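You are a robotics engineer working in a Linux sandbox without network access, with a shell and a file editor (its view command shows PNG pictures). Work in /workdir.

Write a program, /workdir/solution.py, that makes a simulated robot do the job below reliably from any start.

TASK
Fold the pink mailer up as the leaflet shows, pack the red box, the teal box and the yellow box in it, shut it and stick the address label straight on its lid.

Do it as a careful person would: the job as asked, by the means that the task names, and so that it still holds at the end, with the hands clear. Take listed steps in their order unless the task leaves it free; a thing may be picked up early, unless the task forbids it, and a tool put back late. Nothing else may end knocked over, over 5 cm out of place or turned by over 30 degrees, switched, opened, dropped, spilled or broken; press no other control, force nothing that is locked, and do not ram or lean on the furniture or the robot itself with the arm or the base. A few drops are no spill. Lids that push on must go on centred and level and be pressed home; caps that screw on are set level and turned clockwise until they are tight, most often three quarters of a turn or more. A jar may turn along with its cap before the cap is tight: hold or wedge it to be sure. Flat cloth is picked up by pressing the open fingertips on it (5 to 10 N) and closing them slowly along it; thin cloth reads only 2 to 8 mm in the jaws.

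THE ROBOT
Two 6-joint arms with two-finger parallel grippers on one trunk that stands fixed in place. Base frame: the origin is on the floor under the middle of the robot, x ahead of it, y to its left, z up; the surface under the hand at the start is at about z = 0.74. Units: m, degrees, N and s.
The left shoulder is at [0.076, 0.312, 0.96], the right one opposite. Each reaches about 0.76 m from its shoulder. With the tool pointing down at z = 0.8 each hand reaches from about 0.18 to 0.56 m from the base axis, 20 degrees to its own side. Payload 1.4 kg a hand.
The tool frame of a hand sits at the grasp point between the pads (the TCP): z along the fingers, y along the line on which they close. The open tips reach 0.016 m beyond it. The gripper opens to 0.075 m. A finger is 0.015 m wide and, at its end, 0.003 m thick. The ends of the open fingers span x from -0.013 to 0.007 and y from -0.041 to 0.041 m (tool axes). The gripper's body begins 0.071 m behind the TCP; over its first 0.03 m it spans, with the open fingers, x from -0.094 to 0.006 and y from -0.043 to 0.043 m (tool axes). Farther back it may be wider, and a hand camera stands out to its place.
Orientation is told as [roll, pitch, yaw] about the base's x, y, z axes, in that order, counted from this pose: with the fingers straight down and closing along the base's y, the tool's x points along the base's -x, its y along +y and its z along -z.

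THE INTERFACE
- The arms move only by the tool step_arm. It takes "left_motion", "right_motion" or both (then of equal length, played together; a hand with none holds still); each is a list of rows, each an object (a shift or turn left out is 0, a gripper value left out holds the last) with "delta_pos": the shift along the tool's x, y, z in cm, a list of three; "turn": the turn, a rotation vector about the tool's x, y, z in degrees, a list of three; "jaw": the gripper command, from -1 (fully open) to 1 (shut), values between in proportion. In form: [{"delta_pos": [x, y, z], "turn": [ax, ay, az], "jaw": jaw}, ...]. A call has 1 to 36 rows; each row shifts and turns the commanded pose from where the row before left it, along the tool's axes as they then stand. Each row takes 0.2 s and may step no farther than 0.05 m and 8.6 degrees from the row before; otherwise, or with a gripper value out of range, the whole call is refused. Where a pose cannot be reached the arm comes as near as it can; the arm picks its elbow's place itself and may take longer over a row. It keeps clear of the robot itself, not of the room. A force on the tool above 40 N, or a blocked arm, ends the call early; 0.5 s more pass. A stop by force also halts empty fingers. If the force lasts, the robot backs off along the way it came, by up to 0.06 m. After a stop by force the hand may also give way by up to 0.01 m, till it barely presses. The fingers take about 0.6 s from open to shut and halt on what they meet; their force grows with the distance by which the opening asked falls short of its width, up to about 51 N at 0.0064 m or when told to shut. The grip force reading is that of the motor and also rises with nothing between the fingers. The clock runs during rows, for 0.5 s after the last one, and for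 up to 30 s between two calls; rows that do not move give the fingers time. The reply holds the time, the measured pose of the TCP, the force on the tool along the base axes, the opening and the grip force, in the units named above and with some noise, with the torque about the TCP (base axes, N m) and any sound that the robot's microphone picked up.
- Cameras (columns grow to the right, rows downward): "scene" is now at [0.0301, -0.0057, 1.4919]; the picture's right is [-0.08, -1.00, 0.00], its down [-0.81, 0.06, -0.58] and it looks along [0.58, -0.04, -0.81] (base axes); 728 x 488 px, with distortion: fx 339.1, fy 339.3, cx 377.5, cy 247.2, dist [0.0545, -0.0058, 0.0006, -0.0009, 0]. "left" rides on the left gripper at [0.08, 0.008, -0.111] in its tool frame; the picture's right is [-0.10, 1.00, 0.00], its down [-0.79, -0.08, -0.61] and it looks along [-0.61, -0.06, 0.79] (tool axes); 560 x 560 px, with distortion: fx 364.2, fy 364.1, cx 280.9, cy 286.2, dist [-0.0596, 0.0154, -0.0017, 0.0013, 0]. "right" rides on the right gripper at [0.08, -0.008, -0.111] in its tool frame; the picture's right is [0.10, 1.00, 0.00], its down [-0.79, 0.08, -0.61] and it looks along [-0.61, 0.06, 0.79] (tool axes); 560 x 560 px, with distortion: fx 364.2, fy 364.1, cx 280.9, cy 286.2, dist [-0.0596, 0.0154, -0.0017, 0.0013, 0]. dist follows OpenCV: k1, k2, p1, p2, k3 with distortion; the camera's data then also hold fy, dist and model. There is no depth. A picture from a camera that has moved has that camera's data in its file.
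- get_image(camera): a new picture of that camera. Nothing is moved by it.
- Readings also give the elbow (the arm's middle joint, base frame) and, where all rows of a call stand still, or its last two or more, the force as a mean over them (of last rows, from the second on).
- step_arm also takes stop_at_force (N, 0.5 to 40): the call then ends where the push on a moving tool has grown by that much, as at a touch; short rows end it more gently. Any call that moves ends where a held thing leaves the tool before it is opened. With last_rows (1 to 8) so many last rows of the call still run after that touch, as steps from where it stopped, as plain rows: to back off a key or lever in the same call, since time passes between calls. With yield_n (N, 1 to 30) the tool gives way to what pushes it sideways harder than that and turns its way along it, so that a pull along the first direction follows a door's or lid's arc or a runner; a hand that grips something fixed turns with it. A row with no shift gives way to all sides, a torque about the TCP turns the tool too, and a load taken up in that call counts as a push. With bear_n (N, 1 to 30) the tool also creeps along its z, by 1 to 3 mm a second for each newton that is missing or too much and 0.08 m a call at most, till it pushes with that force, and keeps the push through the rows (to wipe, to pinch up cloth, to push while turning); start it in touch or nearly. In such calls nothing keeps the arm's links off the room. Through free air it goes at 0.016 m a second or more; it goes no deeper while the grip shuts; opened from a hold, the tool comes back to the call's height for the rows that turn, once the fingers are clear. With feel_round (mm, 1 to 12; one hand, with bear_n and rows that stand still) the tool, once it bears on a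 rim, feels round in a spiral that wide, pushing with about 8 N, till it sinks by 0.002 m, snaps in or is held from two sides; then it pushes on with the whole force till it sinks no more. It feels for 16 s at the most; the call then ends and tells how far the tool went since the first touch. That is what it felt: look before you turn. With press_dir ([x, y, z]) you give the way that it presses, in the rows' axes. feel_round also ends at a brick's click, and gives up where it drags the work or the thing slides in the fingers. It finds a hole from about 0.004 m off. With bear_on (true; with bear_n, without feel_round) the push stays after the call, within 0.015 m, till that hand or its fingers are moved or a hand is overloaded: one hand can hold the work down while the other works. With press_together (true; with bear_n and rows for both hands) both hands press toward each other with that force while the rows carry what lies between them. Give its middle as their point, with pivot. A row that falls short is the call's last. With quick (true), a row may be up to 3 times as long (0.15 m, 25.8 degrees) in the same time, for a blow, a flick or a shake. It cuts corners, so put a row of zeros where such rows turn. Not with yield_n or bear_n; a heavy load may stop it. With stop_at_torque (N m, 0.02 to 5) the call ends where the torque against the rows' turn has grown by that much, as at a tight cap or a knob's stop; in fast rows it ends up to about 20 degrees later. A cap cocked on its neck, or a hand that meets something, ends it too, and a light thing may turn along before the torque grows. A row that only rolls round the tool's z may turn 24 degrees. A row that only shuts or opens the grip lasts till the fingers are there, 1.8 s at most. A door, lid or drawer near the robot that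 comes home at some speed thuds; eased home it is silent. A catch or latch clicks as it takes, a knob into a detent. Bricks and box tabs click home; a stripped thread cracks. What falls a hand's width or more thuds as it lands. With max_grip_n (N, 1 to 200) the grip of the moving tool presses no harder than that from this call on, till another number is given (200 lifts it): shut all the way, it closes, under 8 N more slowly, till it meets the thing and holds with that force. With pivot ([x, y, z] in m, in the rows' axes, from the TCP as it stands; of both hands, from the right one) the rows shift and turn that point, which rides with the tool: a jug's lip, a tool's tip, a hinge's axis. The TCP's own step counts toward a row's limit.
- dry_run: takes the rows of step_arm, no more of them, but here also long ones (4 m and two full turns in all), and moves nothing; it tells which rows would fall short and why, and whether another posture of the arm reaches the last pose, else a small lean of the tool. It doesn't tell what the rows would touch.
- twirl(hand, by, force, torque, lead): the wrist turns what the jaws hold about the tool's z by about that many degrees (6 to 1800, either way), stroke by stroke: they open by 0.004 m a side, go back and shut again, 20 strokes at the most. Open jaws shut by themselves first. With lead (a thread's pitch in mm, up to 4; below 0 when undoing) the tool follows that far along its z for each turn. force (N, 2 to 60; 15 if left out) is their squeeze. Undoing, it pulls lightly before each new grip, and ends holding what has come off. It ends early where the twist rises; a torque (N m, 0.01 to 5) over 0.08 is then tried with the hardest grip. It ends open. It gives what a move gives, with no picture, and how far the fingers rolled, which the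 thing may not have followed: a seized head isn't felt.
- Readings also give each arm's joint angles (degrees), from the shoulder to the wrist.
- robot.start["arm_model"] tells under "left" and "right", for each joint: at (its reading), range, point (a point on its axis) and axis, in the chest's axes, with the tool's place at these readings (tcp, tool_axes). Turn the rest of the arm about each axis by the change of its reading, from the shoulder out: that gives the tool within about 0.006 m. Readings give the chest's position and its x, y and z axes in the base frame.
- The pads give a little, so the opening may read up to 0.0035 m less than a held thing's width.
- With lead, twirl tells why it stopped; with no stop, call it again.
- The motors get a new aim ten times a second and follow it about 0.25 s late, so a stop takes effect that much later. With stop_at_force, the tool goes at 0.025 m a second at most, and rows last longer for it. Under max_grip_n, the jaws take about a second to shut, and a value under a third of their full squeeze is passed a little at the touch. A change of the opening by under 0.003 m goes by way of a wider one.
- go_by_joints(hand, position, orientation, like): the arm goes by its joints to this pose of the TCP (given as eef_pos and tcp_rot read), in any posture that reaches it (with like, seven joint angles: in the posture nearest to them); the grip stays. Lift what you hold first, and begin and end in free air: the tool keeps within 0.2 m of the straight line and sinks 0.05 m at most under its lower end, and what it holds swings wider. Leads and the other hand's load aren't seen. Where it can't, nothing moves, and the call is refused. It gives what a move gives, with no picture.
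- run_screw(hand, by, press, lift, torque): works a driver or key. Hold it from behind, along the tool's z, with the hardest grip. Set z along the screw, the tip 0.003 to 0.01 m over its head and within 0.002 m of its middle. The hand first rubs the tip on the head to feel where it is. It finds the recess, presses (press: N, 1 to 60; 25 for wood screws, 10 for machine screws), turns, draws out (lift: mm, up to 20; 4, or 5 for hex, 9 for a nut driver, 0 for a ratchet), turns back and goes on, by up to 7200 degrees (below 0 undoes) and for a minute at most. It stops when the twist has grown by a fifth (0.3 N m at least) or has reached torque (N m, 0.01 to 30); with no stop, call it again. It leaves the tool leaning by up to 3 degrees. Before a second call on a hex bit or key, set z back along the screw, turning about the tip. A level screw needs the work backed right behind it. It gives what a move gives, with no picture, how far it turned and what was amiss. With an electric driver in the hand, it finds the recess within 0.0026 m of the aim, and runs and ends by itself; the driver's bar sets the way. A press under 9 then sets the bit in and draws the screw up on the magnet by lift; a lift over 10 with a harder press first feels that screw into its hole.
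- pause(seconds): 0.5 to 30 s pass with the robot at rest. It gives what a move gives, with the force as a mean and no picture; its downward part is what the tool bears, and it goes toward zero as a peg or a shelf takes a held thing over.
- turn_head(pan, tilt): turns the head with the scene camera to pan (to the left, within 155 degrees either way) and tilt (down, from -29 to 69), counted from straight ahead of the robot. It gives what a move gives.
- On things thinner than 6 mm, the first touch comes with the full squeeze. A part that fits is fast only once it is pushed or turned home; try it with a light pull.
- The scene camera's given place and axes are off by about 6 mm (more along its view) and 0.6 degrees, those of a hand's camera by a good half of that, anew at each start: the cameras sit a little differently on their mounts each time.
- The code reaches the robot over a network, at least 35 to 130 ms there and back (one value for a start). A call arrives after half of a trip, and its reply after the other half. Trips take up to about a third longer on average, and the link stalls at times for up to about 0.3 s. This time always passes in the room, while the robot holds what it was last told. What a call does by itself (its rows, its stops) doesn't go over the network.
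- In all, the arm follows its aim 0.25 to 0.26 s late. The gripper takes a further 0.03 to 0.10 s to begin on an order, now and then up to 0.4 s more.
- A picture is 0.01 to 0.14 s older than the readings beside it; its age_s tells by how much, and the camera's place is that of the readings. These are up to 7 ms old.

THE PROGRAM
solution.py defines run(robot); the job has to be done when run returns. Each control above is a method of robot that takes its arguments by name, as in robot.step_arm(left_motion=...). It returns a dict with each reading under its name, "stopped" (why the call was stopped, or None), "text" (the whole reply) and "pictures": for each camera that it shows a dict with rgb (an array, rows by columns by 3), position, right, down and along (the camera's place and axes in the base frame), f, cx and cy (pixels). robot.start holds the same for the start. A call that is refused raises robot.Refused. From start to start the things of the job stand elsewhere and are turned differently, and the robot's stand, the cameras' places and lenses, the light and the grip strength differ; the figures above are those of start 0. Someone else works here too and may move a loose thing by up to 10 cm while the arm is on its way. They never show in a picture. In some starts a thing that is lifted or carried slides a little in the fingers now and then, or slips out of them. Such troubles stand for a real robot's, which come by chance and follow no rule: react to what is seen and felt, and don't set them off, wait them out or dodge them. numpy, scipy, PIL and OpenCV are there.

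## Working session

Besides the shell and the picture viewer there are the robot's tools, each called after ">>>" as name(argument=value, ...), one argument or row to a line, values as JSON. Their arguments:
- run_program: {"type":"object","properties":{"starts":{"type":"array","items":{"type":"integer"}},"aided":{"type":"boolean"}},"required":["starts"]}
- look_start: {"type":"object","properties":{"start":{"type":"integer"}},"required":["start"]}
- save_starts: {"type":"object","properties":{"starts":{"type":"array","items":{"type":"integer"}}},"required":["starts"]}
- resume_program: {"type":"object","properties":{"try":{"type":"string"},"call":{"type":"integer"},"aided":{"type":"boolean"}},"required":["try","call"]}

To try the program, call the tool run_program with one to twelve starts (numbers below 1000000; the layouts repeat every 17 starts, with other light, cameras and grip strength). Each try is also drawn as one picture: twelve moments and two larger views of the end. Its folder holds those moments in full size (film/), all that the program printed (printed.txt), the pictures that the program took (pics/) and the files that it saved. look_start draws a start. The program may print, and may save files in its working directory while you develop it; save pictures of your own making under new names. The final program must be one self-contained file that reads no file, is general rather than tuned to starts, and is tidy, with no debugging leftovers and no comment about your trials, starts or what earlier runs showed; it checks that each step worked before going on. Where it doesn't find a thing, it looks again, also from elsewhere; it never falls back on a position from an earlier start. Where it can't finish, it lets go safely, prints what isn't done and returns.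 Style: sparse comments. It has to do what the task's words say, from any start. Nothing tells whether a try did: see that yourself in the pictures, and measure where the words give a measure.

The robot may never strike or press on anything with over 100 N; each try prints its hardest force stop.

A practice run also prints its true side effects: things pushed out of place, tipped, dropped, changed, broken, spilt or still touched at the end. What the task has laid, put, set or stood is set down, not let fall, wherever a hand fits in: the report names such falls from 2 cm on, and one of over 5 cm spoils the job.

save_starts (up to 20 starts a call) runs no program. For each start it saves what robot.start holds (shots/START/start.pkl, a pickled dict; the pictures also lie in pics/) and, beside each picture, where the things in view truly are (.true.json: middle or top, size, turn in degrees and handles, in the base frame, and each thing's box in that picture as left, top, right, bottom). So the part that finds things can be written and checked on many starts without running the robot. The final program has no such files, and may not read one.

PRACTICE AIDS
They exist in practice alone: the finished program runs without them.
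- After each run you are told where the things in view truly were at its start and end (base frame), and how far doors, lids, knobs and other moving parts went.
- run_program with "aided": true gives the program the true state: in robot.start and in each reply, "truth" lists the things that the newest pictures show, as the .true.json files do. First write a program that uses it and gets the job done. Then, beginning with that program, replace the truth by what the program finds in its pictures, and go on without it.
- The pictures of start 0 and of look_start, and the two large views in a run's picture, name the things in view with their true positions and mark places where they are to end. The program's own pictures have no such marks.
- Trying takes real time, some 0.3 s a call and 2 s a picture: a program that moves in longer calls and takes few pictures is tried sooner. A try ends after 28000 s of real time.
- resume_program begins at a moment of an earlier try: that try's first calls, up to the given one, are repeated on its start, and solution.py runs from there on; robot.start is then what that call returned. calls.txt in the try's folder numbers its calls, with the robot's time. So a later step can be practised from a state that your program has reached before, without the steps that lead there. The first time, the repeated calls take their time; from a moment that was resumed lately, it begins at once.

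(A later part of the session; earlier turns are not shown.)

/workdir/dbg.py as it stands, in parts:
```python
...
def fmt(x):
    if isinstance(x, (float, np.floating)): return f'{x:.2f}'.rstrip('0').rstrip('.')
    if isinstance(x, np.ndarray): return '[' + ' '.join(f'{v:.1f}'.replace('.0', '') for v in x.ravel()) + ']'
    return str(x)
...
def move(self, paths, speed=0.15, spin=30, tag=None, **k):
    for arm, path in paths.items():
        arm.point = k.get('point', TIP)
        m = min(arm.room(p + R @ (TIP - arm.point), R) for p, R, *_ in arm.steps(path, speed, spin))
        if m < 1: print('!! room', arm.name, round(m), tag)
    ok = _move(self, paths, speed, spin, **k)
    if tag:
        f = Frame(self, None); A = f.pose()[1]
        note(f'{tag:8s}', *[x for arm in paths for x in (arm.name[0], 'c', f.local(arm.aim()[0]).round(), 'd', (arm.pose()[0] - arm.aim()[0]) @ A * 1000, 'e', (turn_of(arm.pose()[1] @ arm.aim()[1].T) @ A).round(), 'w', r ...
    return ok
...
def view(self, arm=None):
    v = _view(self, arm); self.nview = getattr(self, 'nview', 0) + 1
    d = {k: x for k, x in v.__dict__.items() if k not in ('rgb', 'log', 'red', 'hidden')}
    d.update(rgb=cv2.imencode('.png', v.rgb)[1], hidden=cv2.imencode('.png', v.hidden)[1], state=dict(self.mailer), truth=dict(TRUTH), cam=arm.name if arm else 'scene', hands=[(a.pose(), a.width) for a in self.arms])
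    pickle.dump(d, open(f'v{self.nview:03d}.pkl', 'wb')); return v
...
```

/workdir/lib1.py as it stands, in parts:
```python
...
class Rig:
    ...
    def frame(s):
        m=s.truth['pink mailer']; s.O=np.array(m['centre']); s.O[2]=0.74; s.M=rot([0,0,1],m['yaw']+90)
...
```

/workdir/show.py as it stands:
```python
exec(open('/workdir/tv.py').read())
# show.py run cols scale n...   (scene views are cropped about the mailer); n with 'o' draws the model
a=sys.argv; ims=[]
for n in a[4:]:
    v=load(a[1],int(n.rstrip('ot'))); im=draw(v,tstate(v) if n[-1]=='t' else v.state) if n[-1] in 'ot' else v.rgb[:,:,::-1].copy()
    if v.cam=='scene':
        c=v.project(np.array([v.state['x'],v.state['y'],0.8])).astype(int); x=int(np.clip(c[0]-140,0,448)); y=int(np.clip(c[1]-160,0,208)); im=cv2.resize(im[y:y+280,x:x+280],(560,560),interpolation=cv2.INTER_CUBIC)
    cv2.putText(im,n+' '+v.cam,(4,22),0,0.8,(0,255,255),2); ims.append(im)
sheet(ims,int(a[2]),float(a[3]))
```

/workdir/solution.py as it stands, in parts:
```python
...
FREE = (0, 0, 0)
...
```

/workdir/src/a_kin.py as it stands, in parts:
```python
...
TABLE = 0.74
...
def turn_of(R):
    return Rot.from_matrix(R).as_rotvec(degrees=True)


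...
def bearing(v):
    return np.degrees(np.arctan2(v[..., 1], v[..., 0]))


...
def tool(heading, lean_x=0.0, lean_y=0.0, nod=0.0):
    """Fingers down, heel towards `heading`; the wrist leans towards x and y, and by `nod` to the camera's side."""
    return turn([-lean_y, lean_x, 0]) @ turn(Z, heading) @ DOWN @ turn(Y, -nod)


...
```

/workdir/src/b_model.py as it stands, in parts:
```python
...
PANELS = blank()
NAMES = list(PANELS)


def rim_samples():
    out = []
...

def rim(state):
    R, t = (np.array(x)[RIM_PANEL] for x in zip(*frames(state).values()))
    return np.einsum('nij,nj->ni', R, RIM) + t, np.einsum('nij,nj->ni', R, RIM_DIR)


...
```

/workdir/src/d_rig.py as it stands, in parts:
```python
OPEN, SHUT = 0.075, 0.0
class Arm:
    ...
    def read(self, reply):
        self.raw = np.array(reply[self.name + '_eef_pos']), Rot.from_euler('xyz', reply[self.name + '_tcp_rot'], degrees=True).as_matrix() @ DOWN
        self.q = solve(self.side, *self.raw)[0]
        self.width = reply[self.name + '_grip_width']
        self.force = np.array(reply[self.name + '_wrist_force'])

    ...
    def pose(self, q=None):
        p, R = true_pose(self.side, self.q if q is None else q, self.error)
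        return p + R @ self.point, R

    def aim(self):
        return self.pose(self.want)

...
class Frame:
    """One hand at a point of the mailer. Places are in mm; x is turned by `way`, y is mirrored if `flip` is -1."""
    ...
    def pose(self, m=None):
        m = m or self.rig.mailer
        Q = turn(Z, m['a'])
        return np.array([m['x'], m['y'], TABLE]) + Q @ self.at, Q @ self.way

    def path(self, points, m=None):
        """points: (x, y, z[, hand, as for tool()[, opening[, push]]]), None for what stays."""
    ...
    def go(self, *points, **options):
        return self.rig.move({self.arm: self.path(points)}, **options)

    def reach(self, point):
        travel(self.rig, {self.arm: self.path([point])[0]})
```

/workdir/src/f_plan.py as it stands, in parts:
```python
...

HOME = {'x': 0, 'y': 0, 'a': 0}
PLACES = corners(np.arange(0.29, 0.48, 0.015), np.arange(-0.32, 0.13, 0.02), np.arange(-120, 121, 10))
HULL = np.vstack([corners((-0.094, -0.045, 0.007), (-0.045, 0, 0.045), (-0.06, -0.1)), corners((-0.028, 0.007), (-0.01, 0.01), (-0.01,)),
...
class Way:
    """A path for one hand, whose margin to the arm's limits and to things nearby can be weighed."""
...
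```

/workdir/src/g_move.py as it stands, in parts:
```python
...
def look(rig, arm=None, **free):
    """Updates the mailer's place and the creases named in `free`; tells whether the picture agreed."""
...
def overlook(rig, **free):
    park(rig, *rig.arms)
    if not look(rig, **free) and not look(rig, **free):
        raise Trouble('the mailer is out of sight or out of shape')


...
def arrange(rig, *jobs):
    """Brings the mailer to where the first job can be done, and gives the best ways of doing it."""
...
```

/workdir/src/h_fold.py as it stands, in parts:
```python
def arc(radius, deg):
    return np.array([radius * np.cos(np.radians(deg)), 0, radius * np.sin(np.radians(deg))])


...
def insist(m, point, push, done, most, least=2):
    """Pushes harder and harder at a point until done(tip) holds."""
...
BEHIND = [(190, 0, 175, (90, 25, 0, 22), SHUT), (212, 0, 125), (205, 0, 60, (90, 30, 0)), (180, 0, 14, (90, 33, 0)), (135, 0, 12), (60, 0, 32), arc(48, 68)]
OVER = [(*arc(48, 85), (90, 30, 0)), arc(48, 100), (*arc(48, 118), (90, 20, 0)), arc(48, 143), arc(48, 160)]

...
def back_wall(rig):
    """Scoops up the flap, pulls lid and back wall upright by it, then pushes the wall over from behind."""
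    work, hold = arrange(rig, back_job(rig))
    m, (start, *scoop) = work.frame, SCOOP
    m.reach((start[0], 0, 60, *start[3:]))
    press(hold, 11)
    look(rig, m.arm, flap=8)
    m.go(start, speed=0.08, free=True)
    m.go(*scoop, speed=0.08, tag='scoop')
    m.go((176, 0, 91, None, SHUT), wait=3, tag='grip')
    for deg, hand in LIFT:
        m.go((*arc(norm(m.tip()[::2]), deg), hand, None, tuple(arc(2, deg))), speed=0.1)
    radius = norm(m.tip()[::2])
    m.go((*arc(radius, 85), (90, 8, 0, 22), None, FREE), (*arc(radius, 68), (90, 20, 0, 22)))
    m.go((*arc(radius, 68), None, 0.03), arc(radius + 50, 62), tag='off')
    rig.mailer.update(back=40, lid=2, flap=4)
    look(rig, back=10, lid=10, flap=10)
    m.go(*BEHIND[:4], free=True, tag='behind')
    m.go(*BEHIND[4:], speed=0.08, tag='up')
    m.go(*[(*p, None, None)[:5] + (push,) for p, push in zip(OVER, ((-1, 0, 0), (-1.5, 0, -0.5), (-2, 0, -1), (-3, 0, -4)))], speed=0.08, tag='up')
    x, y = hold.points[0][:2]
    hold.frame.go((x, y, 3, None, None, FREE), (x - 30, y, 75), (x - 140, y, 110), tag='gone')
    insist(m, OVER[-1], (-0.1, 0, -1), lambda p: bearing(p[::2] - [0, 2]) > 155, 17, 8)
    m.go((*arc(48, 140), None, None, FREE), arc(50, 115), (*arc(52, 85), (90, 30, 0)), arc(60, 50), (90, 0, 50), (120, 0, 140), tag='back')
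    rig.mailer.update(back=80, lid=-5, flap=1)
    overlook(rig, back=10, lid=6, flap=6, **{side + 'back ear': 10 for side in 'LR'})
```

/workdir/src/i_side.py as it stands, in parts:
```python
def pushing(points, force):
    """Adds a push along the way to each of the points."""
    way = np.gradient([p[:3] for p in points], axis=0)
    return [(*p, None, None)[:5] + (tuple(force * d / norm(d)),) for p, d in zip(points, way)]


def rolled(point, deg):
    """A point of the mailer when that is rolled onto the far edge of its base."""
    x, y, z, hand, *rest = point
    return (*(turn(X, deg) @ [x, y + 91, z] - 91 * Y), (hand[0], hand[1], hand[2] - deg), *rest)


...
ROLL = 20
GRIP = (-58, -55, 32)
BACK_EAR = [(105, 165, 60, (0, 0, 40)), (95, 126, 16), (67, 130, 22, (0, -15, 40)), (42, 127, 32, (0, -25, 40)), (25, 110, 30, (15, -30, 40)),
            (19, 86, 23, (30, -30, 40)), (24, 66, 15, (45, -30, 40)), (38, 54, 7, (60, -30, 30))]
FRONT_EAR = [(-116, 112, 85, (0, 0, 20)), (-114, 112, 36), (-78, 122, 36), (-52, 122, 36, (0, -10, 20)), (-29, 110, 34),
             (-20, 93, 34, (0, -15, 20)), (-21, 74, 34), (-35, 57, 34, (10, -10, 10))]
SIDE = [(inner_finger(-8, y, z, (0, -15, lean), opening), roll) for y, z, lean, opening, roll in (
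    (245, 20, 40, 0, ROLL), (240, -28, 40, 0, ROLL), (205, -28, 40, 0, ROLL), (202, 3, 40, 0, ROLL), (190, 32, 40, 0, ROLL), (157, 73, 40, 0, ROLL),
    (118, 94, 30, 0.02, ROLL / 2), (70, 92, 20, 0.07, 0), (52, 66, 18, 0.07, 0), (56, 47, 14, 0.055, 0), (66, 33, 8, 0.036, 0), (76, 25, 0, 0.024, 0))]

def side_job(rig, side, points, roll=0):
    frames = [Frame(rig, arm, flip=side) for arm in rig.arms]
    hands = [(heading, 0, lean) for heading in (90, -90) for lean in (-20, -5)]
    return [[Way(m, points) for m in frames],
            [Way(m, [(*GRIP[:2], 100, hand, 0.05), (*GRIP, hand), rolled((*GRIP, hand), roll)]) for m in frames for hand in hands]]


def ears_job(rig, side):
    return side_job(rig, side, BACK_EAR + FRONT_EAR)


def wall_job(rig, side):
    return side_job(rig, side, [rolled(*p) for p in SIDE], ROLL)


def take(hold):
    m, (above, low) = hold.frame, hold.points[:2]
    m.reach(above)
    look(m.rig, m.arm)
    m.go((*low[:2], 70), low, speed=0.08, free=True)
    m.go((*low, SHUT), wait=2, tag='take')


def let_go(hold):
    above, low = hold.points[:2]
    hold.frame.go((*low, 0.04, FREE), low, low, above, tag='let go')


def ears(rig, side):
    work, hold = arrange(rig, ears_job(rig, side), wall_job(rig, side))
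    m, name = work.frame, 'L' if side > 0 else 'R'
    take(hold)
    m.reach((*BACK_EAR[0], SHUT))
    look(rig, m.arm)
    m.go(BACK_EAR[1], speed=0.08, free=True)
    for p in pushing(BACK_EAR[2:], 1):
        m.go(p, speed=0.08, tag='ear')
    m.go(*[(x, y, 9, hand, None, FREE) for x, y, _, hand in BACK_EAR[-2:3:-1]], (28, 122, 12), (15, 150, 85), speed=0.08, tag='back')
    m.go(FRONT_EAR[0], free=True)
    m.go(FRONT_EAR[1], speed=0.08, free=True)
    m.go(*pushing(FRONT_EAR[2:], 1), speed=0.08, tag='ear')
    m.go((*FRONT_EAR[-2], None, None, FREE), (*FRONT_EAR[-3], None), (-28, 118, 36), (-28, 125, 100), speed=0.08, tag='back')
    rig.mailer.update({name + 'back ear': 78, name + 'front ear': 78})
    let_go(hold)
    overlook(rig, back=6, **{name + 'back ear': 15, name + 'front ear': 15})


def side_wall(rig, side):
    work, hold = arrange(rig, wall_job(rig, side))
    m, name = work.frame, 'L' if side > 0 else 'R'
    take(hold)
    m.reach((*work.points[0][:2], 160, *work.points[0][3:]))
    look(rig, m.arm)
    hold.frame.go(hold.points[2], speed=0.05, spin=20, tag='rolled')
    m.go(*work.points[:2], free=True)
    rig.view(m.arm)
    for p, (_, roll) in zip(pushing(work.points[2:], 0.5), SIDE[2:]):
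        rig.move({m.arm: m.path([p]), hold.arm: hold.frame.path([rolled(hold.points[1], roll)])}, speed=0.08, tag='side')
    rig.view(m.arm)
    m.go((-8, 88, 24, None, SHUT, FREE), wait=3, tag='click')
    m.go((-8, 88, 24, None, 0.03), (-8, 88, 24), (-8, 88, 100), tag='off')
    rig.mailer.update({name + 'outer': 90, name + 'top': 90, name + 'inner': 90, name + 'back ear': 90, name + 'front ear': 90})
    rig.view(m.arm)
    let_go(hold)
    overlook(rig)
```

>>> resume_program(
  try="050_start11",
  call=99,
  aided=true,
)

```text
start 11: the program ran to its end; ended at 343 s after 110 calls; force stops 0; side effects: none; picture: runs/059_start11/film.png
truly, at the start (base frame, m): pink mailer middle [0.423, 0.003, 0.741], turned -123.0 degrees; red box middle [0.363, 0.278, 0.759], turned 95.0 degrees; pink mailer inside top [0.426, 0.001, 0.742], turned -123.0 degrees; teal box middle [0.447, 0.285, 0.76], turned 95.0 degrees; yellow box middle [0.532, 0.292, 0.759], turned 95.0 degrees; address label middle [0.436, -0.399, 0.815], turned -88.0 degrees; pink mailer right front ear middle [0.289, -0.045, 0.741], turned to -0.0 degrees (shut 90.0, open 0.0); pink mailer right wall top middle [0.337, -0.127, 0.741], turned to 0.0 degrees (shut 90.0, open 0.0); pink mailer right outer wall middle [0.356, -0.099, 0.741], turned to -0.0 degrees (shut 90.0, open 0.0); pink mailer right inner wall middle [0.319, -0.154, 0.741], turned to 0.0 degrees (shut 90.0, open 0.0); pink mailer front wall middle [0.351, 0.051, 0.741], turned to 0.0 degrees (shut 90.0, open 0.0); pink mailer right back ear middle [0.432, -0.139, 0.741], turned to 0.0 degrees (shut 90.0, open 0.0); pink mailer back wall middle [0.496, -0.045, 0.741], turned to -0.0 degrees (shut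 90.0, open 0.0); pink mailer left front ear middle [0.414, 0.144, 0.741], turned to -0.0 degrees (shut 90.0, open 0.0); pink mailer right lid wing middle [0.51, -0.181, 0.741], turned to 0.0 degrees (shut 90.0, open 0.0); pink mailer left outer wall middle [0.49, 0.105, 0.741], turned to -0.0 degrees (shut 90.0, open 0.0)
truly, at the end (base frame, m): pink mailer middle [0.405, -0.046, 0.741], turned -89.0 degrees; red box middle [0.363, 0.278, 0.759], turned 95.0 degrees; pink mailer inside top [0.409, -0.046, 0.742], turned -89.0 degrees; teal box middle [0.447, 0.285, 0.76], turned 95.0 degrees; yellow box middle [0.532, 0.292, 0.759], turned 95.0 degrees; address label middle [0.436, -0.399, 0.815], turned -88.0 degrees; purple gift board middle [0.447, 0.285, 0.745], turned 95.0 degrees; pink mailer left inner wall middle [0.401, 0.141, 0.752], turned to 0.4 degrees (shut 90.0, open 0.0); label feeder middle [0.479, -0.398, 0.777], turned -88.0 degrees; pink mailer left wall top middle [0.401, 0.109, 0.748], turned to 0.9 degrees (shut 90.0, open 0.0); pink mailer left front ear middle [0.371, 0.046, 0.771], turned to 79.9 degrees (shut 90.0, open 0.0); pink mailer left outer wall middle [0.402, 0.076, 0.744], turned to 5.8 degrees (shut 90.0, open 0.0); pink mailer left lid wing middle [0.511, 0.062, 0.846], turned to -0.9 degrees (shut 90.0, open 0.0); pink mailer left back ear middle [0.447, 0.045, 0.777], turned to 85.4 degrees (shut 90.0, open 0.0); pink mailer right inner wall middle [0.408, -0.159, 0.815], turned to 62.1 degrees (shut 90.0, open 0.0); pink mailer right front ear middle [0.376, -0.137, 0.771], turned to 86.4 degrees (shut 90.0, open 0.0)
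truly, parts that move: pink mailer right front ear turns from 90 (shut) to 0 (open) degrees: -0 at the start, -22.8 to 159.7 on the way, 86.4 at the end; pink mailer right wall top turns from 90 (shut) to 0 (open) degrees: 0 at the start, 0 to 49.4 on the way, 19.9 at the end; pink mailer right outer wall turns from 90 (shut) to 0 (open) degrees: -0 at the start, -0 to 90.6 on the way, 49 at the end; pink mailer right inner wall turns from 90 (shut) to 0 (open) degrees: 0 at the start, 0 to 114.9 on the way, 62.1 at the end; pink mailer front wall turns from 90 (shut) to 0 (open) degrees: 0 at the start, 0 to 93.3 on the way, 89 at the end; pink mailer right back ear turns from 90 (shut) to 0 (open) degrees: 0 at the start, -9.6 to 164.9 on the way, 84.2 at the end; pink mailer back wall turns from 90 (shut) to 0 (open) degrees: -0 at the start, -0.1 to 146.8 on the way, 69.9 at the end; pink mailer left front ear turns from 90 (shut) to 0 (open) degrees: -0 at the start, -22.8 to 158.7 on the way, 79.9 at the end
 w 0 F [-0 1 0] l c [-58 68 42] d [1.2 -0.5 1.5] e [0 -1 -0] w 1.3 F [1 -1 -1] | M404,-32,1/20 BW70 FW89 LBE86 LFE81 LOW19 RFE82
side     r c [-8 -183 103] d [1.2 -0.4 3.2] e [-0 -0 -0] w 0 F [-1 -1 -1] l c [-58 68 42] d [1.2 -0.4 1.4] e [0 -1 -0] w 1.3 F [1 -0 0] | M405,-32,1/20 BW70 FW89 LBE85 LFE81 LOW19 RFE82 RIW3 ROW6 RWT3
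side     r c [-8 -162 126] d [1.9 -2.4 3.2] e [-0 -0 -0] w 0 F [-1 -0 -0] l c [-58 68 42] d [1.5 -0.2 1.4] e [0 -1 -0] w 1.3 F [0 -1 -0] | M405,-32,1/20 FW89 LBE85 LFE81 LOW19 RBE84 RFE82 RIW8 ROW15 RWT9
side     r c [-8 -117 153] d [4 -2.5 3.3] e [0 -1 -0] w 0 F [1 -1 -1] l c [-58 68 42] d [1.8 0.7 1.3] e [0 -1 -0] w 1.3 F [1 0 -0] | M405,-31,1/20 FW89 LBE85 LFE80 LOW19 RBE84 RFE85 RIW11 ROW37 RWT12
side     r c [-7 -108 125] d [1.3 -4.9 -2.3] e [-1 -0 0] w 19.8 F [1 -2 1] l c [-58 61 38] d [-0.5 3.2 -1.1] e [0 -0 0] w 1.3 F [-1 2 1] | M405,-30,2/10 FW90 LBE85 LFE80 LOW10 RBE84 RFE88 RIW6 ROW63 RWT6
side     r c [-6 -103 80] d [0.6 -4.6 -0.8] e [-1 0 -0] w 70.2 F [-0 -1 2] l c [-58 55 32] d [-0.7 2.2 -1.3] e [0 -0 0] w 1.3 F [-2 2 1] | M405,-33,2 FW90 LBE85 LFE80 LOW7 RBE91 RFE90 RIW10 ROW90 RWT12
side     r c [-7 -85 55] d [0.3 -5.1 2.1] e [-0 -0 -0] w 70.2 F [-0 -3 3] l c [-58 55 32] d [-0.8 2.2 -1.2] e [0 -0 0] w 1.3 F [-0 2 0] | M405,-33,2 FW90 LBE85 LFE80 LOW7 RBE97 RFE90 RIW34 ROW90 RWT49
side     r c [-7 -83 40] d [3.9 1.7 7.3] e [1 -1 0] w 55.3 F [-2 -3 5] l c [-58 55 32] d [-0.7 2.2 -1.2] e [0 -0 0] w 1.3 F [-1 1 1] | M405,-33,2 FW90 LBE85 LFE80 LOW7 RBE93 RFE90 RIW84 ROW90 RWT30
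side     r c [-8 -84 31] d [8.5 13.2 13.5] e [3 -2 1] w 36.4 F [-1 -1 6] l c [-58 55 32] d [-0.6 2.1 -1.2] e [0 -0 0] w 1.3 F [-0 1 0] | M405,-33,2 BW69 FW90 LBE85 LFE80 LOW7 RBE90 RFE90 RIW97 ROW89 RWT24
side     r c [-8 -88 25] d [8.5 16.3 16.5] e [4 -1 1] w 26.5 F [-1 -1 10] l c [-58 55 32] d [-0.6 2.1 -1.2] e [0 -0 0] w 1.3 F [1 2 -1] | M405,-33,2 BW70 FW90 LBE85 LFE80 LOW7 RBE90 RFE92 RIW114 ROW90 RWT20
click    r c [-8 -88 24] d [9 14.2 17.3] e [3 -1 0] w 21.8 F [-3 -1 10] | M405,-33,2 BW70 FW90 LBE85 LFE80 LOW7 RBE90 RFE99 RIW115 ROW91 RWT26
off      r c [-8 -88 100] d [5.3 1.2 6.4] e [0 -1 -0] w 29.7 F [0 0 -0] | M405,-48,1/4 FW89 LBE85 LFE80 LOW6 RBE84 RFE87 RIW62 ROW50 RWT20
let go   l c [-58 55 100] d [-0.9 -1.5 -1.7] e [-0 0 0] w 50.2 F [0 -1 -1] | M405,-46,1 FW89 LBE85 LFE80 LOW6 RBE84 RFE86 RIW62 ROW49 RWT20
   look 50 [1.8 -5.9 -0.4] B70 LID-11 F-1 307 0.79
== side_r: call 210 t 343.1 view 50 M405,-46,1 LBE85 LFE80 LOW6 RIW62 RWT20
```

```bash
cd /workdir && sed -n '/^up/,/ears_l/p' runs/059*/printed.txt | cut -c1-170 | sed 's/ e \[[^]]*\]//'; python3 show.py 059 2 1 48 49
```

```text
up       r c [74 -40 44] d [0.4 -0.3 0.5] w 0 F [-0 -0 -1] | M409,57,-81 BW76 FW88 LFE-23 LID3
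up       r c [18 -40 29] d [0.6 0.8 7.3] w 0 F [5 -1 6] | M409,57,-81 BW134 FW88 LFE-23 LLW-4 LID-29
gone     l c [-145 55 110] d [1.2 -2 -0.7] w 0 F [-1 -0 0] | M411,63,-90 BW136 FW84 LID-10 RFE-23
insist   r c [11 -40 16] d [-2.8 2.4 8.2] w 0 F [2 -1 10] | M411,63,-90 BW144 FW84 LID-10 RBE-4 RFE-23
insist   r c [11 -40 16] d [-3.6 2.8 6.3] w 0 F [2 -2 10] | M411,63,-90 BW147 FW84 LID-10 RBE-10 RFE-23
back     r c [176 -40 140] d [-0.2 0.2 0.8] w 0 F [1 1 -1] | M414,76,-85 BW74 FW84 LFE-23 LID-8 RFE-23
   look 36 [4.7 20.5 -4.2] B73 LID-6 F-1 LBE5 RBE3 226 0.78
== back_wall: call 134 t 213.3 view 36 M414,76,-85 FW84 LFE-23 RFE-23
goal [410 -40 0] -99 15.25 12
carry right [-58 -45 0] 1 (0, 0, 100, (90, 0, -25), 0.05) 25
!! route right 16.27
   look 37 [2.3 0.6 -0.4] B74 LID-8 F-1 103 0.75
led      r c [157 -77 34] d [3.1 -2.4 -2.1] w 1.3 F [0 -2 1] | M405,-43,0/3 BW68 FW87 LFE-23 LID-9 RFE-23
   look 38 [-4.2 -2.1 0.3] B68 LID-10 F-1 320 0.95
   ways (np.int64(0), np.int64(4)) 18.01
   look 39 [-1.1 -2.1 0.6] B69 LID-11 F-1 106 0.81
take     r c [-58 -55 32] d [0.5 -0.8 -1] w 1.3 F [-1 0 -0] | M404,-41,1 BW67 FW90 LFE-23 LID-9 RFE-23
   look 40 [1.4 3.6 -0.2] B68 LID-10 F-1 73 0.61
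ear      l c [67 130 22] d [-2.2 -0.1 -2.2] w 0 F [3 1 0] | M404,-40,1/1 FW91 LBE12 RFE-23
ear      l c [42 127 32] d [-1.7 -1.2 -1.4] w 0 F [2 0 -1] | M404,-40,1/3 FW93 LBE34 LFE-23 RFE-23
ear      l c [25 110 30] d [-0.8 -0.4 -1.7] w 0 F [1 1 -1] | M403,-41,1 FW90 LBE65 LFE-23 RFE-23
ear      l c [19 86 23] d [-0.7 -0.6 -3.7] w 0 F [0 -1 1] | M403,-41,1 BW74 FW90 LBE100 LFE-23 RFE-23
ear      l c [24 66 15] d [2.7 1.3 -1.3] w 0 F [-0 1 -0] | M403,-41,1 BW73 FW90 LBE130 LFE-23 RFE-23
ear      l c [38 54 7] d [3.8 -0.3 -0.2] w 0 F [-2 1 -2] | M403,-41,1 BW72 FW90 LBE168 LFE-23 RFE-23
back     l c [15 150 85] d [2.3 1 -0.8] w 0 F [1 -1 -2] | M403,-41,1 FW90 LBE86 LFE-23 RFE-23
ear      l c [-35 57 34] d [-2 -1.2 -0.4] w 0 F [-2 1 0] | M404,-41,0 BW68 FW90 LBE86 LFE159 RFE-23
back     l c [-28 125 100] d [1.1 -0 -0.6] w 0 F [-1 1 -1] | M404,-41,1 FW90 LBE86 LFE81 RFE-23
let go   r c [-58 -55 100] d [5.5 -0.6 1.6] w 50.2 F [1 1 -1] | M404,-41,1 FW89 LBE86 LFE81 RFE-23
   look 41 [-1.2 0.8 0.3] B69 LID-10 F-0 LBE87 LFE78 334 0.94
== ears_l: call 163 t 272.4 view 41 M404,-41,1 LBE86 LFE81 RFE-23
```

View /workdir/tmp/a.png

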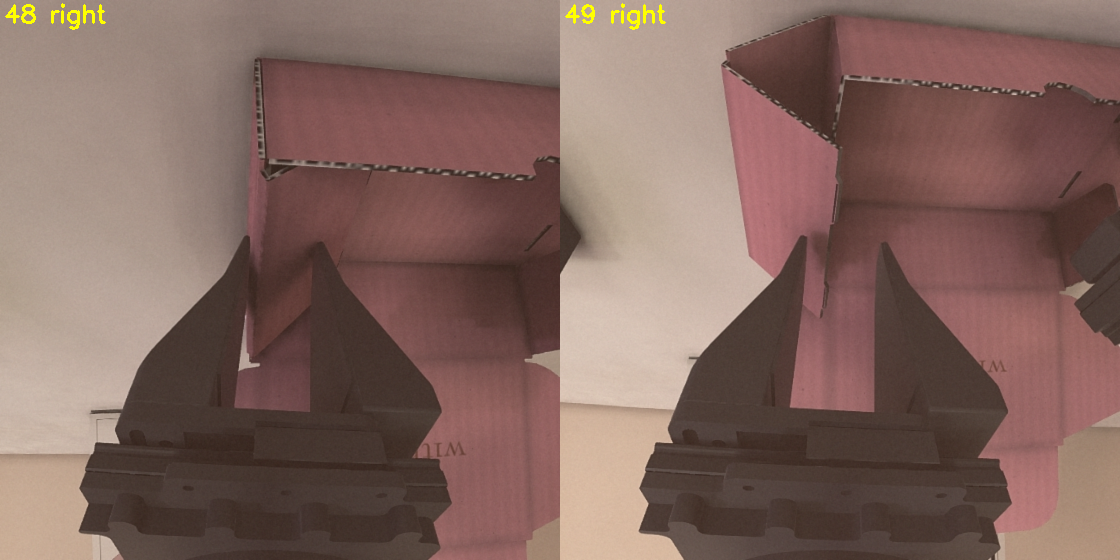

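```bash
cd /workdir && python3 - <<'E'
s=open('src/b_model.py').read()
s=s.replace('''def rim(state):''','''def spot(state, name, u, v):
    """Where a point of a panel is, in mm from the middle of the base."""
    R, t = frames({**state, **HOME})[name]
    return R @ [u, v, 0] + (t - TABLE * Z) * 1000


def rim(state):''').replace("NAMES = list(PANELS)\n","NAMES = list(PANELS)\nHOME = {'x': 0, 'y': 0, 'a': 0}\nSIDES = {1: 'L', -1: 'R'}\n")
open('src/b_model.py','w').write(s)
s=open('src/f_plan.py').read().replace("HOME = {'x': 0, 'y': 0, 'a': 0}\n","")
open('src/f_plan.py','w').write(s)
s=open('src/i_side.py').read()
a=s.index("def side_job"); b=s.index("def ears(")
s=s[:a]+'''def front_grips(rig, side):
    hands = [(heading, 0, lean) for heading in (90, -90) for lean in (-20, -5)]
    return [[(*GRIP[:2], 100, hand, 0.05), (*GRIP, hand), (*GRIP, hand)] for hand in hands]


def ear_grips(rig, side):
    """The back wall is held upright by its far ear."""
    ear, lean = SIDES[-side] + 'back ear', 90 - rig.mailer['back']
    now, upright = (spot(state, ear, 88, -118 * side) * [1, side, 1] for state in (rig.mailer, {'back': 90, ear: 90}))
    hand = (0, lean - 40, 0)
    return [[(*now - tool(*hand) @ Z * 60, hand, 0.04), (*now, hand), (*upright, (0, -40, 0))]]


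def side_job(rig, side, points, grips, roll=0):
    frames = [Frame(rig, arm, flip=side) for arm in rig.arms]
    return [[Way(m, points) for m in frames], [Way(m, [*grip, rolled(grip[-1], roll)]) for m in frames for grip in grips(rig, side)]]


def ears_job(rig, side):
    return side_job(rig, side, BACK_EAR + FRONT_EAR, front_grips)


def wall_job(rig, side):
    first = rig.mailer.get(SIDES[-side] + 'inner', 0) < 80
    return side_job(rig, side, [rolled(*p) for p in SIDE], ear_grips if first else front_grips, ROLL)


def take(hold, force=200):
    m, (above, low) = hold.frame, hold.points[:2]
    m.reach(above)
    look(m.rig, m.arm)
    m.go(np.add(above[:3], low[:3]) / 2, low, speed=0.08, free=True)
    m.go((*low, SHUT), wait=3, max_grip_n=force, tag='take')


def let_go(hold):
    held = hold.points[2]
    hold.frame.go((*held, 0.04, FREE), held, held, (*held[:3] - tool(*held[3]) @ Z * 70,), max_grip_n=200, tag='let go')


'''+s[b:]
a=s.index("def side_wall")
s=s[:a]+'''def side_wall(rig, side):
    work, hold = arrange(rig, wall_job(rig, side))
    m, name, held = work.frame, SIDES[side], hold.points[2]
    take(hold, 15)
    hold.frame.go((*held, None, (0, 0, -6)), speed=0.05, spin=20, tag='upright')
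    rig.mailer['back'] = 90
    m.reach((*work.points[0][:2], 160, *work.points[0][3:]))
    look(rig, m.arm)
    hold.frame.go(rolled(held, ROLL), speed=0.05, spin=20, tag='rolled')
    m.go(*work.points[:2], free=True)
    for p, (_, roll) in zip(pushing(work.points[2:], 0.5), SIDE[2:]):
        rig.move({m.arm: m.path([p]), hold.arm: hold.frame.path([rolled(held, roll)])}, speed=0.08, tag='side' if roll < 20 else None)
    rig.view(m.arm)
    m.go((-8, 88, 24, None, SHUT, FREE), wait=3, tag='click')
    m.go((-8, 88, 24, None, 0.03), (-8, 88, 24), (-8, 88, 100), tag='off')
    rig.mailer.update({name + 'outer': 90, name + 'top': 90, name + 'inner': 90, name + 'back ear': 90, name + 'front ear': 90})
    rig.view(m.arm)
    let_go(hold)
    overlook(rig, back=6)
'''
s=s.replace("'L' if side > 0 else 'R'","SIDES[side]")
open('src/i_side.py','w').write(s)
s=open('dbg.py').read()
s=s.replace("""'e', (turn_of(arm.pose()[1] @ arm.aim()[1].T) @ A).round(), ""","").replace("(arm.pose()[0] - arm.aim()[0]) @ A * 1000,","((arm.pose()[0] - arm.aim()[0]) @ A * 1000).round(),").replace("for arm in paths for x in (arm.name[0]","for arm in list(paths)[:1] for x in (arm.name[0]").replace("f'{v:.1f}'.replace('.0', '')","f'{v:.1f}'.replace('-0.0', '0').replace('.0', '')")
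open('dbg.py','w').write(s)
E
./mk 059
```

```text
059_start11 {'prepare': 45, 'fix': 82, 'tuck_flap': 99, 'back_wall': 132, 'ears_l': 161, 'ears_r': 182, 'side_r': 208}
03:41:55
```

>>> resume_program(
  try="059_start11",
  call=182,
  aided=true,
)

```text
start 11: the program ran to its end; ended at 345 s after 26 calls; force stops 0; side effects: none; picture: runs/060_start11/film.png
truly, at the start (base frame, m): pink mailer middle [0.423, 0.003, 0.741], turned -123.0 degrees; red box middle [0.363, 0.278, 0.759], turned 95.0 degrees; pink mailer inside top [0.426, 0.001, 0.742], turned -123.0 degrees; teal box middle [0.447, 0.285, 0.76], turned 95.0 degrees; yellow box middle [0.532, 0.292, 0.759], turned 95.0 degrees; address label middle [0.436, -0.399, 0.815], turned -88.0 degrees; pink mailer right front ear middle [0.289, -0.045, 0.741], turned to -0.0 degrees (shut 90.0, open 0.0); pink mailer right wall top middle [0.337, -0.127, 0.741], turned to 0.0 degrees (shut 90.0, open 0.0); pink mailer right outer wall middle [0.356, -0.099, 0.741], turned to -0.0 degrees (shut 90.0, open 0.0); pink mailer right inner wall middle [0.319, -0.154, 0.741], turned to 0.0 degrees (shut 90.0, open 0.0); pink mailer front wall middle [0.351, 0.051, 0.741], turned to 0.0 degrees (shut 90.0, open 0.0); pink mailer right back ear middle [0.432, -0.139, 0.741], turned to 0.0 degrees (shut 90.0, open 0.0); pink mailer back wall middle [0.496, -0.045, 0.741], turned to -0.0 degrees (shut 90.0, open 0.0); pink mailer left front ear middle [0.414, 0.144, 0.741], turned to -0.0 degrees (shut 90.0, open 0.0); pink mailer right lid wing middle [0.51, -0.181, 0.741], turned to 0.0 degrees (shut 90.0, open 0.0); pink mailer left outer wall middle [0.49, 0.105, 0.741],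 turned to -0.0 degrees (shut 90.0, open 0.0)
truly, at the end (base frame, m): pink mailer middle [0.403, -0.031, 0.741], turned -86.0 degrees; red box middle [0.363, 0.278, 0.759], turned 95.0 degrees; pink mailer inside top [0.407, -0.031, 0.742], turned -86.0 degrees; teal box middle [0.447, 0.285, 0.76], turned 95.0 degrees; yellow box middle [0.532, 0.292, 0.759], turned 95.0 degrees; address label middle [0.436, -0.399, 0.815], turned -88.0 degrees; purple gift board middle [0.447, 0.285, 0.745], turned 95.0 degrees; pink mailer left inner wall middle [0.388, 0.156, 0.742], turned to 0.1 degrees (shut 90.0, open 0.0); pink mailer left wall top middle [0.391, 0.124, 0.742], turned to 0.1 degrees (shut 90.0, open 0.0); label feeder middle [0.479, -0.398, 0.777], turned -88.0 degrees; pink mailer left front ear middle [0.363, 0.06, 0.771], turned to 77.7 degrees (shut 90.0, open 0.0); pink mailer left outer wall middle [0.393, 0.09, 0.741], turned to 0.5 degrees (shut 90.0, open 0.0); pink mailer left lid wing middle [0.491, 0.082, 0.851], turned to -0.9 degrees (shut 90.0, open 0.0); pink mailer left back ear middle [0.436, 0.062, 0.776], turned to 85.0 degrees (shut 90.0, open 0.0); pink mailer right inner wall middle [0.417, -0.219, 0.741], turned to -0.0 degrees (shut 90.0, open 0.0); pink mailer right wall top middle [0.414, -0.186, 0.741], turned to -0.0 degrees (shut 90.0, open 0.0)
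truly, parts that move: pink mailer right front ear turns from 90 (shut) to 0 (open) degrees: -0 at the start, -22.8 to 159.7 on the way, 81.6 at the end; pink mailer right wall top turns from 90 (shut) to 0 (open) degrees: 0 at the start, 0 to 0 on the way, -0 at the end; pink mailer right outer wall turns from 90 (shut) to 0 (open) degrees: -0 at the start, -0 to 0.4 on the way, 0.1 at the end; pink mailer right inner wall turns from 90 (shut) to 0 (open) degrees: 0 at the start, 0 to 0 on the way, -0 at the end; pink mailer front wall turns from 90 (shut) to 0 (open) degrees: 0 at the start, 0 to 93.3 on the way, 89.3 at the end; pink mailer right back ear turns from 90 (shut) to 0 (open) degrees: 0 at the start, -9.6 to 164.9 on the way, 83.9 at the end; pink mailer back wall turns from 90 (shut) to 0 (open) degrees: -0 at the start, -0.1 to 146.8 on the way, 80.9 at the end; pink mailer left front ear turns from 90 (shut) to 0 (open) degrees: -0 at the start, -22.8 to 158.7 on the way, 77.7 at the end
resumed after ears_r
   ways (np.int64(1), np.int64(0)) 20.34
   look 45 [-1.7 -1.3 -0.4] B71 LID-12 F0 82 0.82
take     l c [38 90 41] d [0 0 -3] w 19.4 F [0 -1 0] | M404,-41,0 BW70 FW89 LBE86 LFE81 LID-9 RBE84
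upright  l c [27 88 33] d [-9 5 -14] w 1.6 F [2 -1 3] | M398,-36,-1 BW81 FW89 LBE91 LFE80 LID-10 RBE84
   look 46 [-5.2 9.2 -0.7] B83 LID-12 F0 142 0.96
rolled   l c [27 100 32] d [-11 6 -14] w 1.6 F [2 -1 1] | M403,-30,7/14 BW78 FW89 LBE76 LFE78 LOW14 LID-10
side     r c [-7 -108 125] d [0 -1 -1] w 20 F [0 -1 1] | M404,-32,8/5 BW79 FW89 LBE78 LFE78 LOW5 RBE84 RFE81
side     r c [-6 -103 80] d [0 0 0] w 70 F [0 0 1] | M403,-33,5 BW81 LBE84 LFE78 RBE84 RFE81
side     r c [-7 -85 55] d [-2 0 -1] w 70 F [-1 -1 0] | M403,-33,5 FW89 LBE84 LFE78 RBE84 RFE81
side     r c [-7 -83 40] d [1 0 1] w 55.1 F [-1 -1 0] | M403,-33,5 FW89 LBE84 LFE78 RBE84 RFE81
side     r c [-8 -84 31] d [1 -1 2] w 36 F [-1 0 0] | M403,-33,5 FW89 LBE84 LFE78 RBE84 RFE81
side     r c [-8 -88 25] d [0 -2 2] w 23.8 F [-2 -2 0] | M403,-33,5 FW89 LBE84 LFE78 RBE84 RFE81
click    r c [-8 -88 24] d [0 -2 2] w 1.1 F [0 -2 2] | M403,-31,4 FW90 LBE85 LFE78 RBE84 RFE85
off      r c [-8 -88 100] d [4 1 4] w 30.1 F [0 0 -1] | M403,-31,4 BW81 LBE85 LFE78 RBE84 RFE82
let go   l c [-18 88 86] d [3 -1 1] w 39.8 F [0 -1 0] | M403,-31,4 FW89 LBE85 LFE78 RBE84 RFE82
   look 49 [5.6 2.5 5.3] B75 LID-12 F1 314 0.78
== side_r: call 210 t 344.5 view 49 M403,-31,4 LBE85 LFE78
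```

```bash
cd /workdir && python3 - <<'E'
s=open('src/h_fold.py').read()
s=s.replace("insist(m, OVER[-1], (-0.1, 0, -1), lambda p: bearing(p[::2] - [0, 2]) > 155, 17, 8)","m.go((*arc(48, 160), None, None, (-1, 0, -8)), speed=0.08)\n    insist(m, OVER[-1], (-0.1, 0, -1), lambda p: p[2] < 13, 20, 8)").replace("arc(48, 143), arc(48, 160)]","arc(48, 143), arc(48, 166)]")
s=s.replace("m.go((*arc(48, 140), None, None, FREE), arc(50, 115),","m.go((*arc(48, 160), None, None, (0, 0, -2)), (*arc(48, 140), None, None, FREE), arc(50, 115),")
open('src/h_fold.py','w').write(s)
s=open('src/i_side.py').read()
a=s.index("def front_grips"); b=s.index("def ears(")
s=s[:a]+'''def side_job(rig, side, points, roll=0):
    frames = [Frame(rig, arm, flip=side) for arm in rig.arms]
    hands = [(heading, 0, lean) for heading in (90, -90) for lean in (-20, -5)]
    return [[Way(m, points) for m in frames],
            [Way(m, [(*GRIP[:2], 100, hand, 0.05), (*GRIP, hand), rolled((*GRIP, hand), roll)]) for m in frames for hand in hands]]


def ears_job(rig, side):
    return side_job(rig, side, BACK_EAR + FRONT_EAR)


def wall_job(rig, side):
    return side_job(rig, side, [rolled(*p) for p in SIDE] + [UPRIGHT], ROLL)


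def take(hold):
    m, (above, low) = hold.frame, hold.points[:2]
    m.reach(above)
    look(m.rig, m.arm)
    m.go((*low[:2], 70), low, speed=0.08, free=True)
    m.go((*low, SHUT), wait=3, tag='take')


def let_go(hold):
    above, low = hold.points[:2]
    hold.frame.go((*low, 0.04, FREE), low, low, above)


def straighten(m):
    """Pulls the back wall upright by its ear."""
    state = m.rig.mailer
    low = spot(state, SIDES[m.flip] + 'back ear', 88, 118 * m.flip) * [1, m.flip, 1]
    hand = (0, 50 - state['back'], 10)
    m.reach((*low - tool(*hand) @ Z * 65, hand, 0.04))
    m.go(low, speed=0.08, free=True)
    m.go((*low, None, SHUT), wait=3, tag='ear')
    m.go((*UPRIGHT, None, (0, 0, -1)), speed=0.04, spin=15, tag='upright')
    m.go((*UPRIGHT, 0.04, FREE), UPRIGHT, UPRIGHT, UPRIGHT[:3] - tool(*UPRIGHT[3]) @ Z * 70, tag='off')
    state['back'] = 88


'''+s[b:]
s=s.replace("GRIP = (-58, -55, 32)\n","GRIP = (-58, -55, 32)\nUPRIGHT = (27, 89, 32, (0, -40, 10))\n")
a=s.index("def side_wall"); b=s.index("    m.reach((*work.points[0][:2], 160")
s=s[:a]+'''def side_wall(rig, side):
    work, hold = arrange(rig, wall_job(rig, side))
    m, name, held = work.frame, SIDES[side], hold.points[1]
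    take(hold)
    if rig.mailer['back'] < 85:
        straighten(m)
'''+s[b:]
s=s.replace("pushing(work.points[2:], 0.5)","pushing(work.points[2:-1], 0.5)")
s=s.replace("""    for p in pushing(BACK_EAR[2:], 1):
        m.go(p, speed=0.08, tag='ear')
""","""    m.go(*pushing(BACK_EAR[2:], 1), speed=0.08, tag='ear')
""")
open('src/i_side.py','w').write(s)
E
./mk 050
```

```text
050_start11 {'prepare': 45, 'fix': 82, 'tuck_flap': 99}
03:52:04
```

>>> resume_program(
  try="050_start11",
  call=99,
  aided=true,
)

```text
start 11: the program ran to its end; ended at 353 s after 112 calls; force stops 0; side effects: none; picture: runs/061_start11/film.png
truly, at the start (base frame, m): pink mailer middle [0.423, 0.003, 0.741], turned -123.0 degrees; red box middle [0.363, 0.278, 0.759], turned 95.0 degrees; pink mailer inside top [0.426, 0.001, 0.742], turned -123.0 degrees; teal box middle [0.447, 0.285, 0.76], turned 95.0 degrees; yellow box middle [0.532, 0.292, 0.759], turned 95.0 degrees; address label middle [0.436, -0.399, 0.815], turned -88.0 degrees; pink mailer right front ear middle [0.289, -0.045, 0.741], turned to -0.0 degrees (shut 90.0, open 0.0); pink mailer right wall top middle [0.337, -0.127, 0.741], turned to 0.0 degrees (shut 90.0, open 0.0); pink mailer right outer wall middle [0.356, -0.099, 0.741], turned to -0.0 degrees (shut 90.0, open 0.0); pink mailer right inner wall middle [0.319, -0.154, 0.741], turned to 0.0 degrees (shut 90.0, open 0.0); pink mailer front wall middle [0.351, 0.051, 0.741], turned to 0.0 degrees (shut 90.0, open 0.0); pink mailer right back ear middle [0.432, -0.139, 0.741], turned to 0.0 degrees (shut 90.0, open 0.0); pink mailer back wall middle [0.496, -0.045, 0.741], turned to -0.0 degrees (shut 90.0, open 0.0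); pink mailer left front ear middle [0.414, 0.144, 0.741], turned to -0.0 degrees (shut 90.0, open 0.0); pink mailer right lid wing middle [0.51, -0.181, 0.741], turned to 0.0 degrees (shut 90.0, open 0.0); pink mailer left outer wall middle [0.49, 0.105, 0.741], turned to -0.0 degrees (shut 90.0, open 0.0)
truly, at the end (base frame, m): pink mailer middle [0.409, -0.035, 0.741], turned -88.0 degrees; red box middle [0.363, 0.278, 0.759], turned 95.0 degrees; pink mailer inside top [0.413, -0.034, 0.742], turned -88.0 degrees; teal box middle [0.447, 0.285, 0.76], turned 95.0 degrees; yellow box middle [0.532, 0.292, 0.759], turned 95.0 degrees; address label middle [0.436, -0.399, 0.815], turned -88.0 degrees; purple gift board middle [0.447, 0.285, 0.745], turned 95.0 degrees; pink mailer left inner wall middle [0.402, 0.153, 0.753], turned to 0.2 degrees (shut 90.0, open 0.0); pink mailer left wall top middle [0.403, 0.12, 0.749], turned to 0.2 degrees (shut 90.0, open 0.0); label feeder middle [0.479, -0.398, 0.777], turned -88.0 degrees; pink mailer left front ear middle [0.373, 0.057, 0.771], turned to 79.8 degrees (shut 90.0, open 0.0); pink mailer left lid wing middle [0.479, 0.074, 0.857], turned to -1.0 degrees (shut 90.0, open 0.0); pink mailer left outer wall middle [0.404, 0.087, 0.745], turned to 6.9 degrees (shut 90.0, open 0.0); pink mailer left back ear middle [0.439, 0.057, 0.772], turned to 84.9 degrees (shut 90.0, open 0.0); pink mailer right inner wall middle [0.413, -0.141, 0.813], turned to 31.0 degrees (shut 90.0, open 0.0); pink mailer front wall middle [0.352, -0.037, 0.772], turned to 88.8 degrees (shut 90.0, open 0.0)
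truly, parts that move: pink mailer right front ear turns from 90 (shut) to 0 (open) degrees: -0 at the start, -22.8 to 158.9 on the way, 86.3 at the end; pink mailer right wall top turns from 90 (shut) to 0 (open) degrees: 0 at the start, 0 to 103.8 on the way, 57.8 at the end; pink mailer right outer wall turns from 90 (shut) to 0 (open) degrees: -0 at the start, -0 to 90.4 on the way, 49.5 at the end; pink mailer right inner wall turns from 90 (shut) to 0 (open) degrees: 0 at the start, -0.1 to 63.6 on the way, 31 at the end; pink mailer front wall turns from 90 (shut) to 0 (open) degrees: 0 at the start, 0 to 90.7 on the way, 88.8 at the end; pink mailer right back ear turns from 90 (shut) to 0 (open) degrees: 0 at the start, -41.3 to 164.5 on the way, 84.5 at the end; pink mailer back wall turns from 90 (shut) to 0 (open) degrees: -0 at the start, -0.2 to 157.5 on the way, 87.5 at the end; pink mailer left front ear turns from 90 (shut) to 0 (open) degrees: -0 at the start, -22.8 to 157.5 on the way, 79.8 at the end
E85 LFE80 RFE-23
   ways (np.int64(1), np.int64(0)) 12.81
   look 42 [-2.7 -2.7 -0.5] B78 LID-8 F-1 93 0.62
take     l c [-58 55 32] d [0 1 0] w 1.3 F [0 0 3] | M403,-40,1 BW78 FW90 LBE85 LFE80 LID-8 RFE-23
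   look 43 [2.5 2.1 0.3] B79 LID-9 F-1 68 0.73
ear      r c [38 -54 7] d [2 2 2] w 0 F [-1 0 -1] | M403,-40,1 BW81 FW90 LBE85 LFE80 RBE164 RFE-23
back     r c [15 -150 85] d [1 0 3] w 0 F [0 0 -1] | M403,-40,1 FW90 LBE85 LFE80 RBE84 RFE-23
ear      r c [-35 -57 34] d [-1 2 1] w 0 F [-1 -2 1] | M403,-39,1 BW79 FW90 LBE85 LFE80 RBE84 RFE159
back     r c [-28 -125 100] d [2 2 3] w 0 F [0 0 -1] | M403,-39,1 FW90 LBE85 LFE80 RBE84 RFE81
   look 44 [-2 0.2 0.3] B79 LID-10 F-1 RBE87 RFE78 350 1
== ears_r: call 180 t 310.6 view 44 M403,-39,1 LBE85 LFE80
   ways (np.int64(1), np.int64(0)) 15.11
   look 45 [-0.5 -3.9 0.9] B80 LID-9 F-1 71 0.63
take     l c [-58 55 32] d [1 -1 -1] w 1.3 F [0 -1 0] | M404,-38,3 BW79 FW90 LBE85 LFE80 LID-8 RFE81
ear      r c [33 -90 37] d [1 2 0] w 3.2 F [-2 1 6] | M406,-40,1 BW79 FW89 LBE85 LFE80 RBE86 RFE81
upright  r c [27 -89 32] d [0 0 1] w 2.5 F [0 2 3] | M406,-40,1 BW89 FW89 LBE85 LFE80 RBE85 RFE81
off      r c [-18 -100 85] d [3 0 2] w 39.4 F [3 0 -1] | M407,-40,2 FW89 LBE85 LFE80 RBE84 RFE81
   look 46 [4.1 3.6 0.1] B89 LID-9 F-2 205 0.97
rolled   l c [-58 68 42] d [2 1 1] w 1.3 F [1 -1 1] | M408,-29,2/19 BW88 FW89 LBE85 LFE80 LOW19 RFE81
side     r c [-7 -108 125] d [1 -5 -3] w 20 F [0 -1 0] | M409,-26,3/9 FW90 LBE85 LFE80 LOW9 RBE85 RFE88 RIW8 ROW56 RWT20
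side     r c [-6 -103 80] d [0 -4 0] w 69.8 F [1 -1 2] | M409,-31,3 FW90 LBE85 LFE80 LOW7 RBE90 RFE90 RIW5 ROW90 RWT16
side     r c [-7 -85 55] d [0 -4 1] w 69.8 F [-1 -1 2] | M409,-31,3 FW90 LBE85 LFE80 LOW7 RBE90 RFE90 RIW12 ROW90 RWT70
side     r c [-7 -83 40] d [1 1 3] w 54.7 F [-2 -1 1] | M409,-31,3 FW90 LBE85 LFE80 LOW7 RBE90 RFE90 RIW14 ROW90 RWT103
side     r c [-8 -84 31] d [4 5 8] w 35.8 F [-2 0 2] | M409,-32,3 FW90 LBE85 LFE80 LOW7 RBE90 RFE90 RIW35 ROW90 RWT104
side     r c [-8 -88 25] d [4 7 6] w 24.1 F [-2 0 2] | M409,-33,3 FW90 LBE85 LFE80 LOW7 RBE90 RFE90 RIW59 ROW90 RWT103
click    r c [-8 -88 24] d [5 8 7] w 13.3 F [0 -1 3] | M409,-34,3 FW90 LBE85 LFE80 LOW7 RBE89 RFE90 RIW64 ROW89 RWT101
off      r c [-8 -88 100] d [0 3 3] w 30.2 F [-1 -1 0] | M409,-35,2 FW89 LBE85 LFE80 LOW7 RBE85 RFE87 RIW31 ROW50 RWT58
   look 49 [2.5 6.5 -0.6] B86 LID-9 F-1 274 0.68
   look 50 [2.4 6.6 -0.7] B86 LID-9 F-1 272 0.68
TROUBLE the mailer is out of sight or out of shape
```

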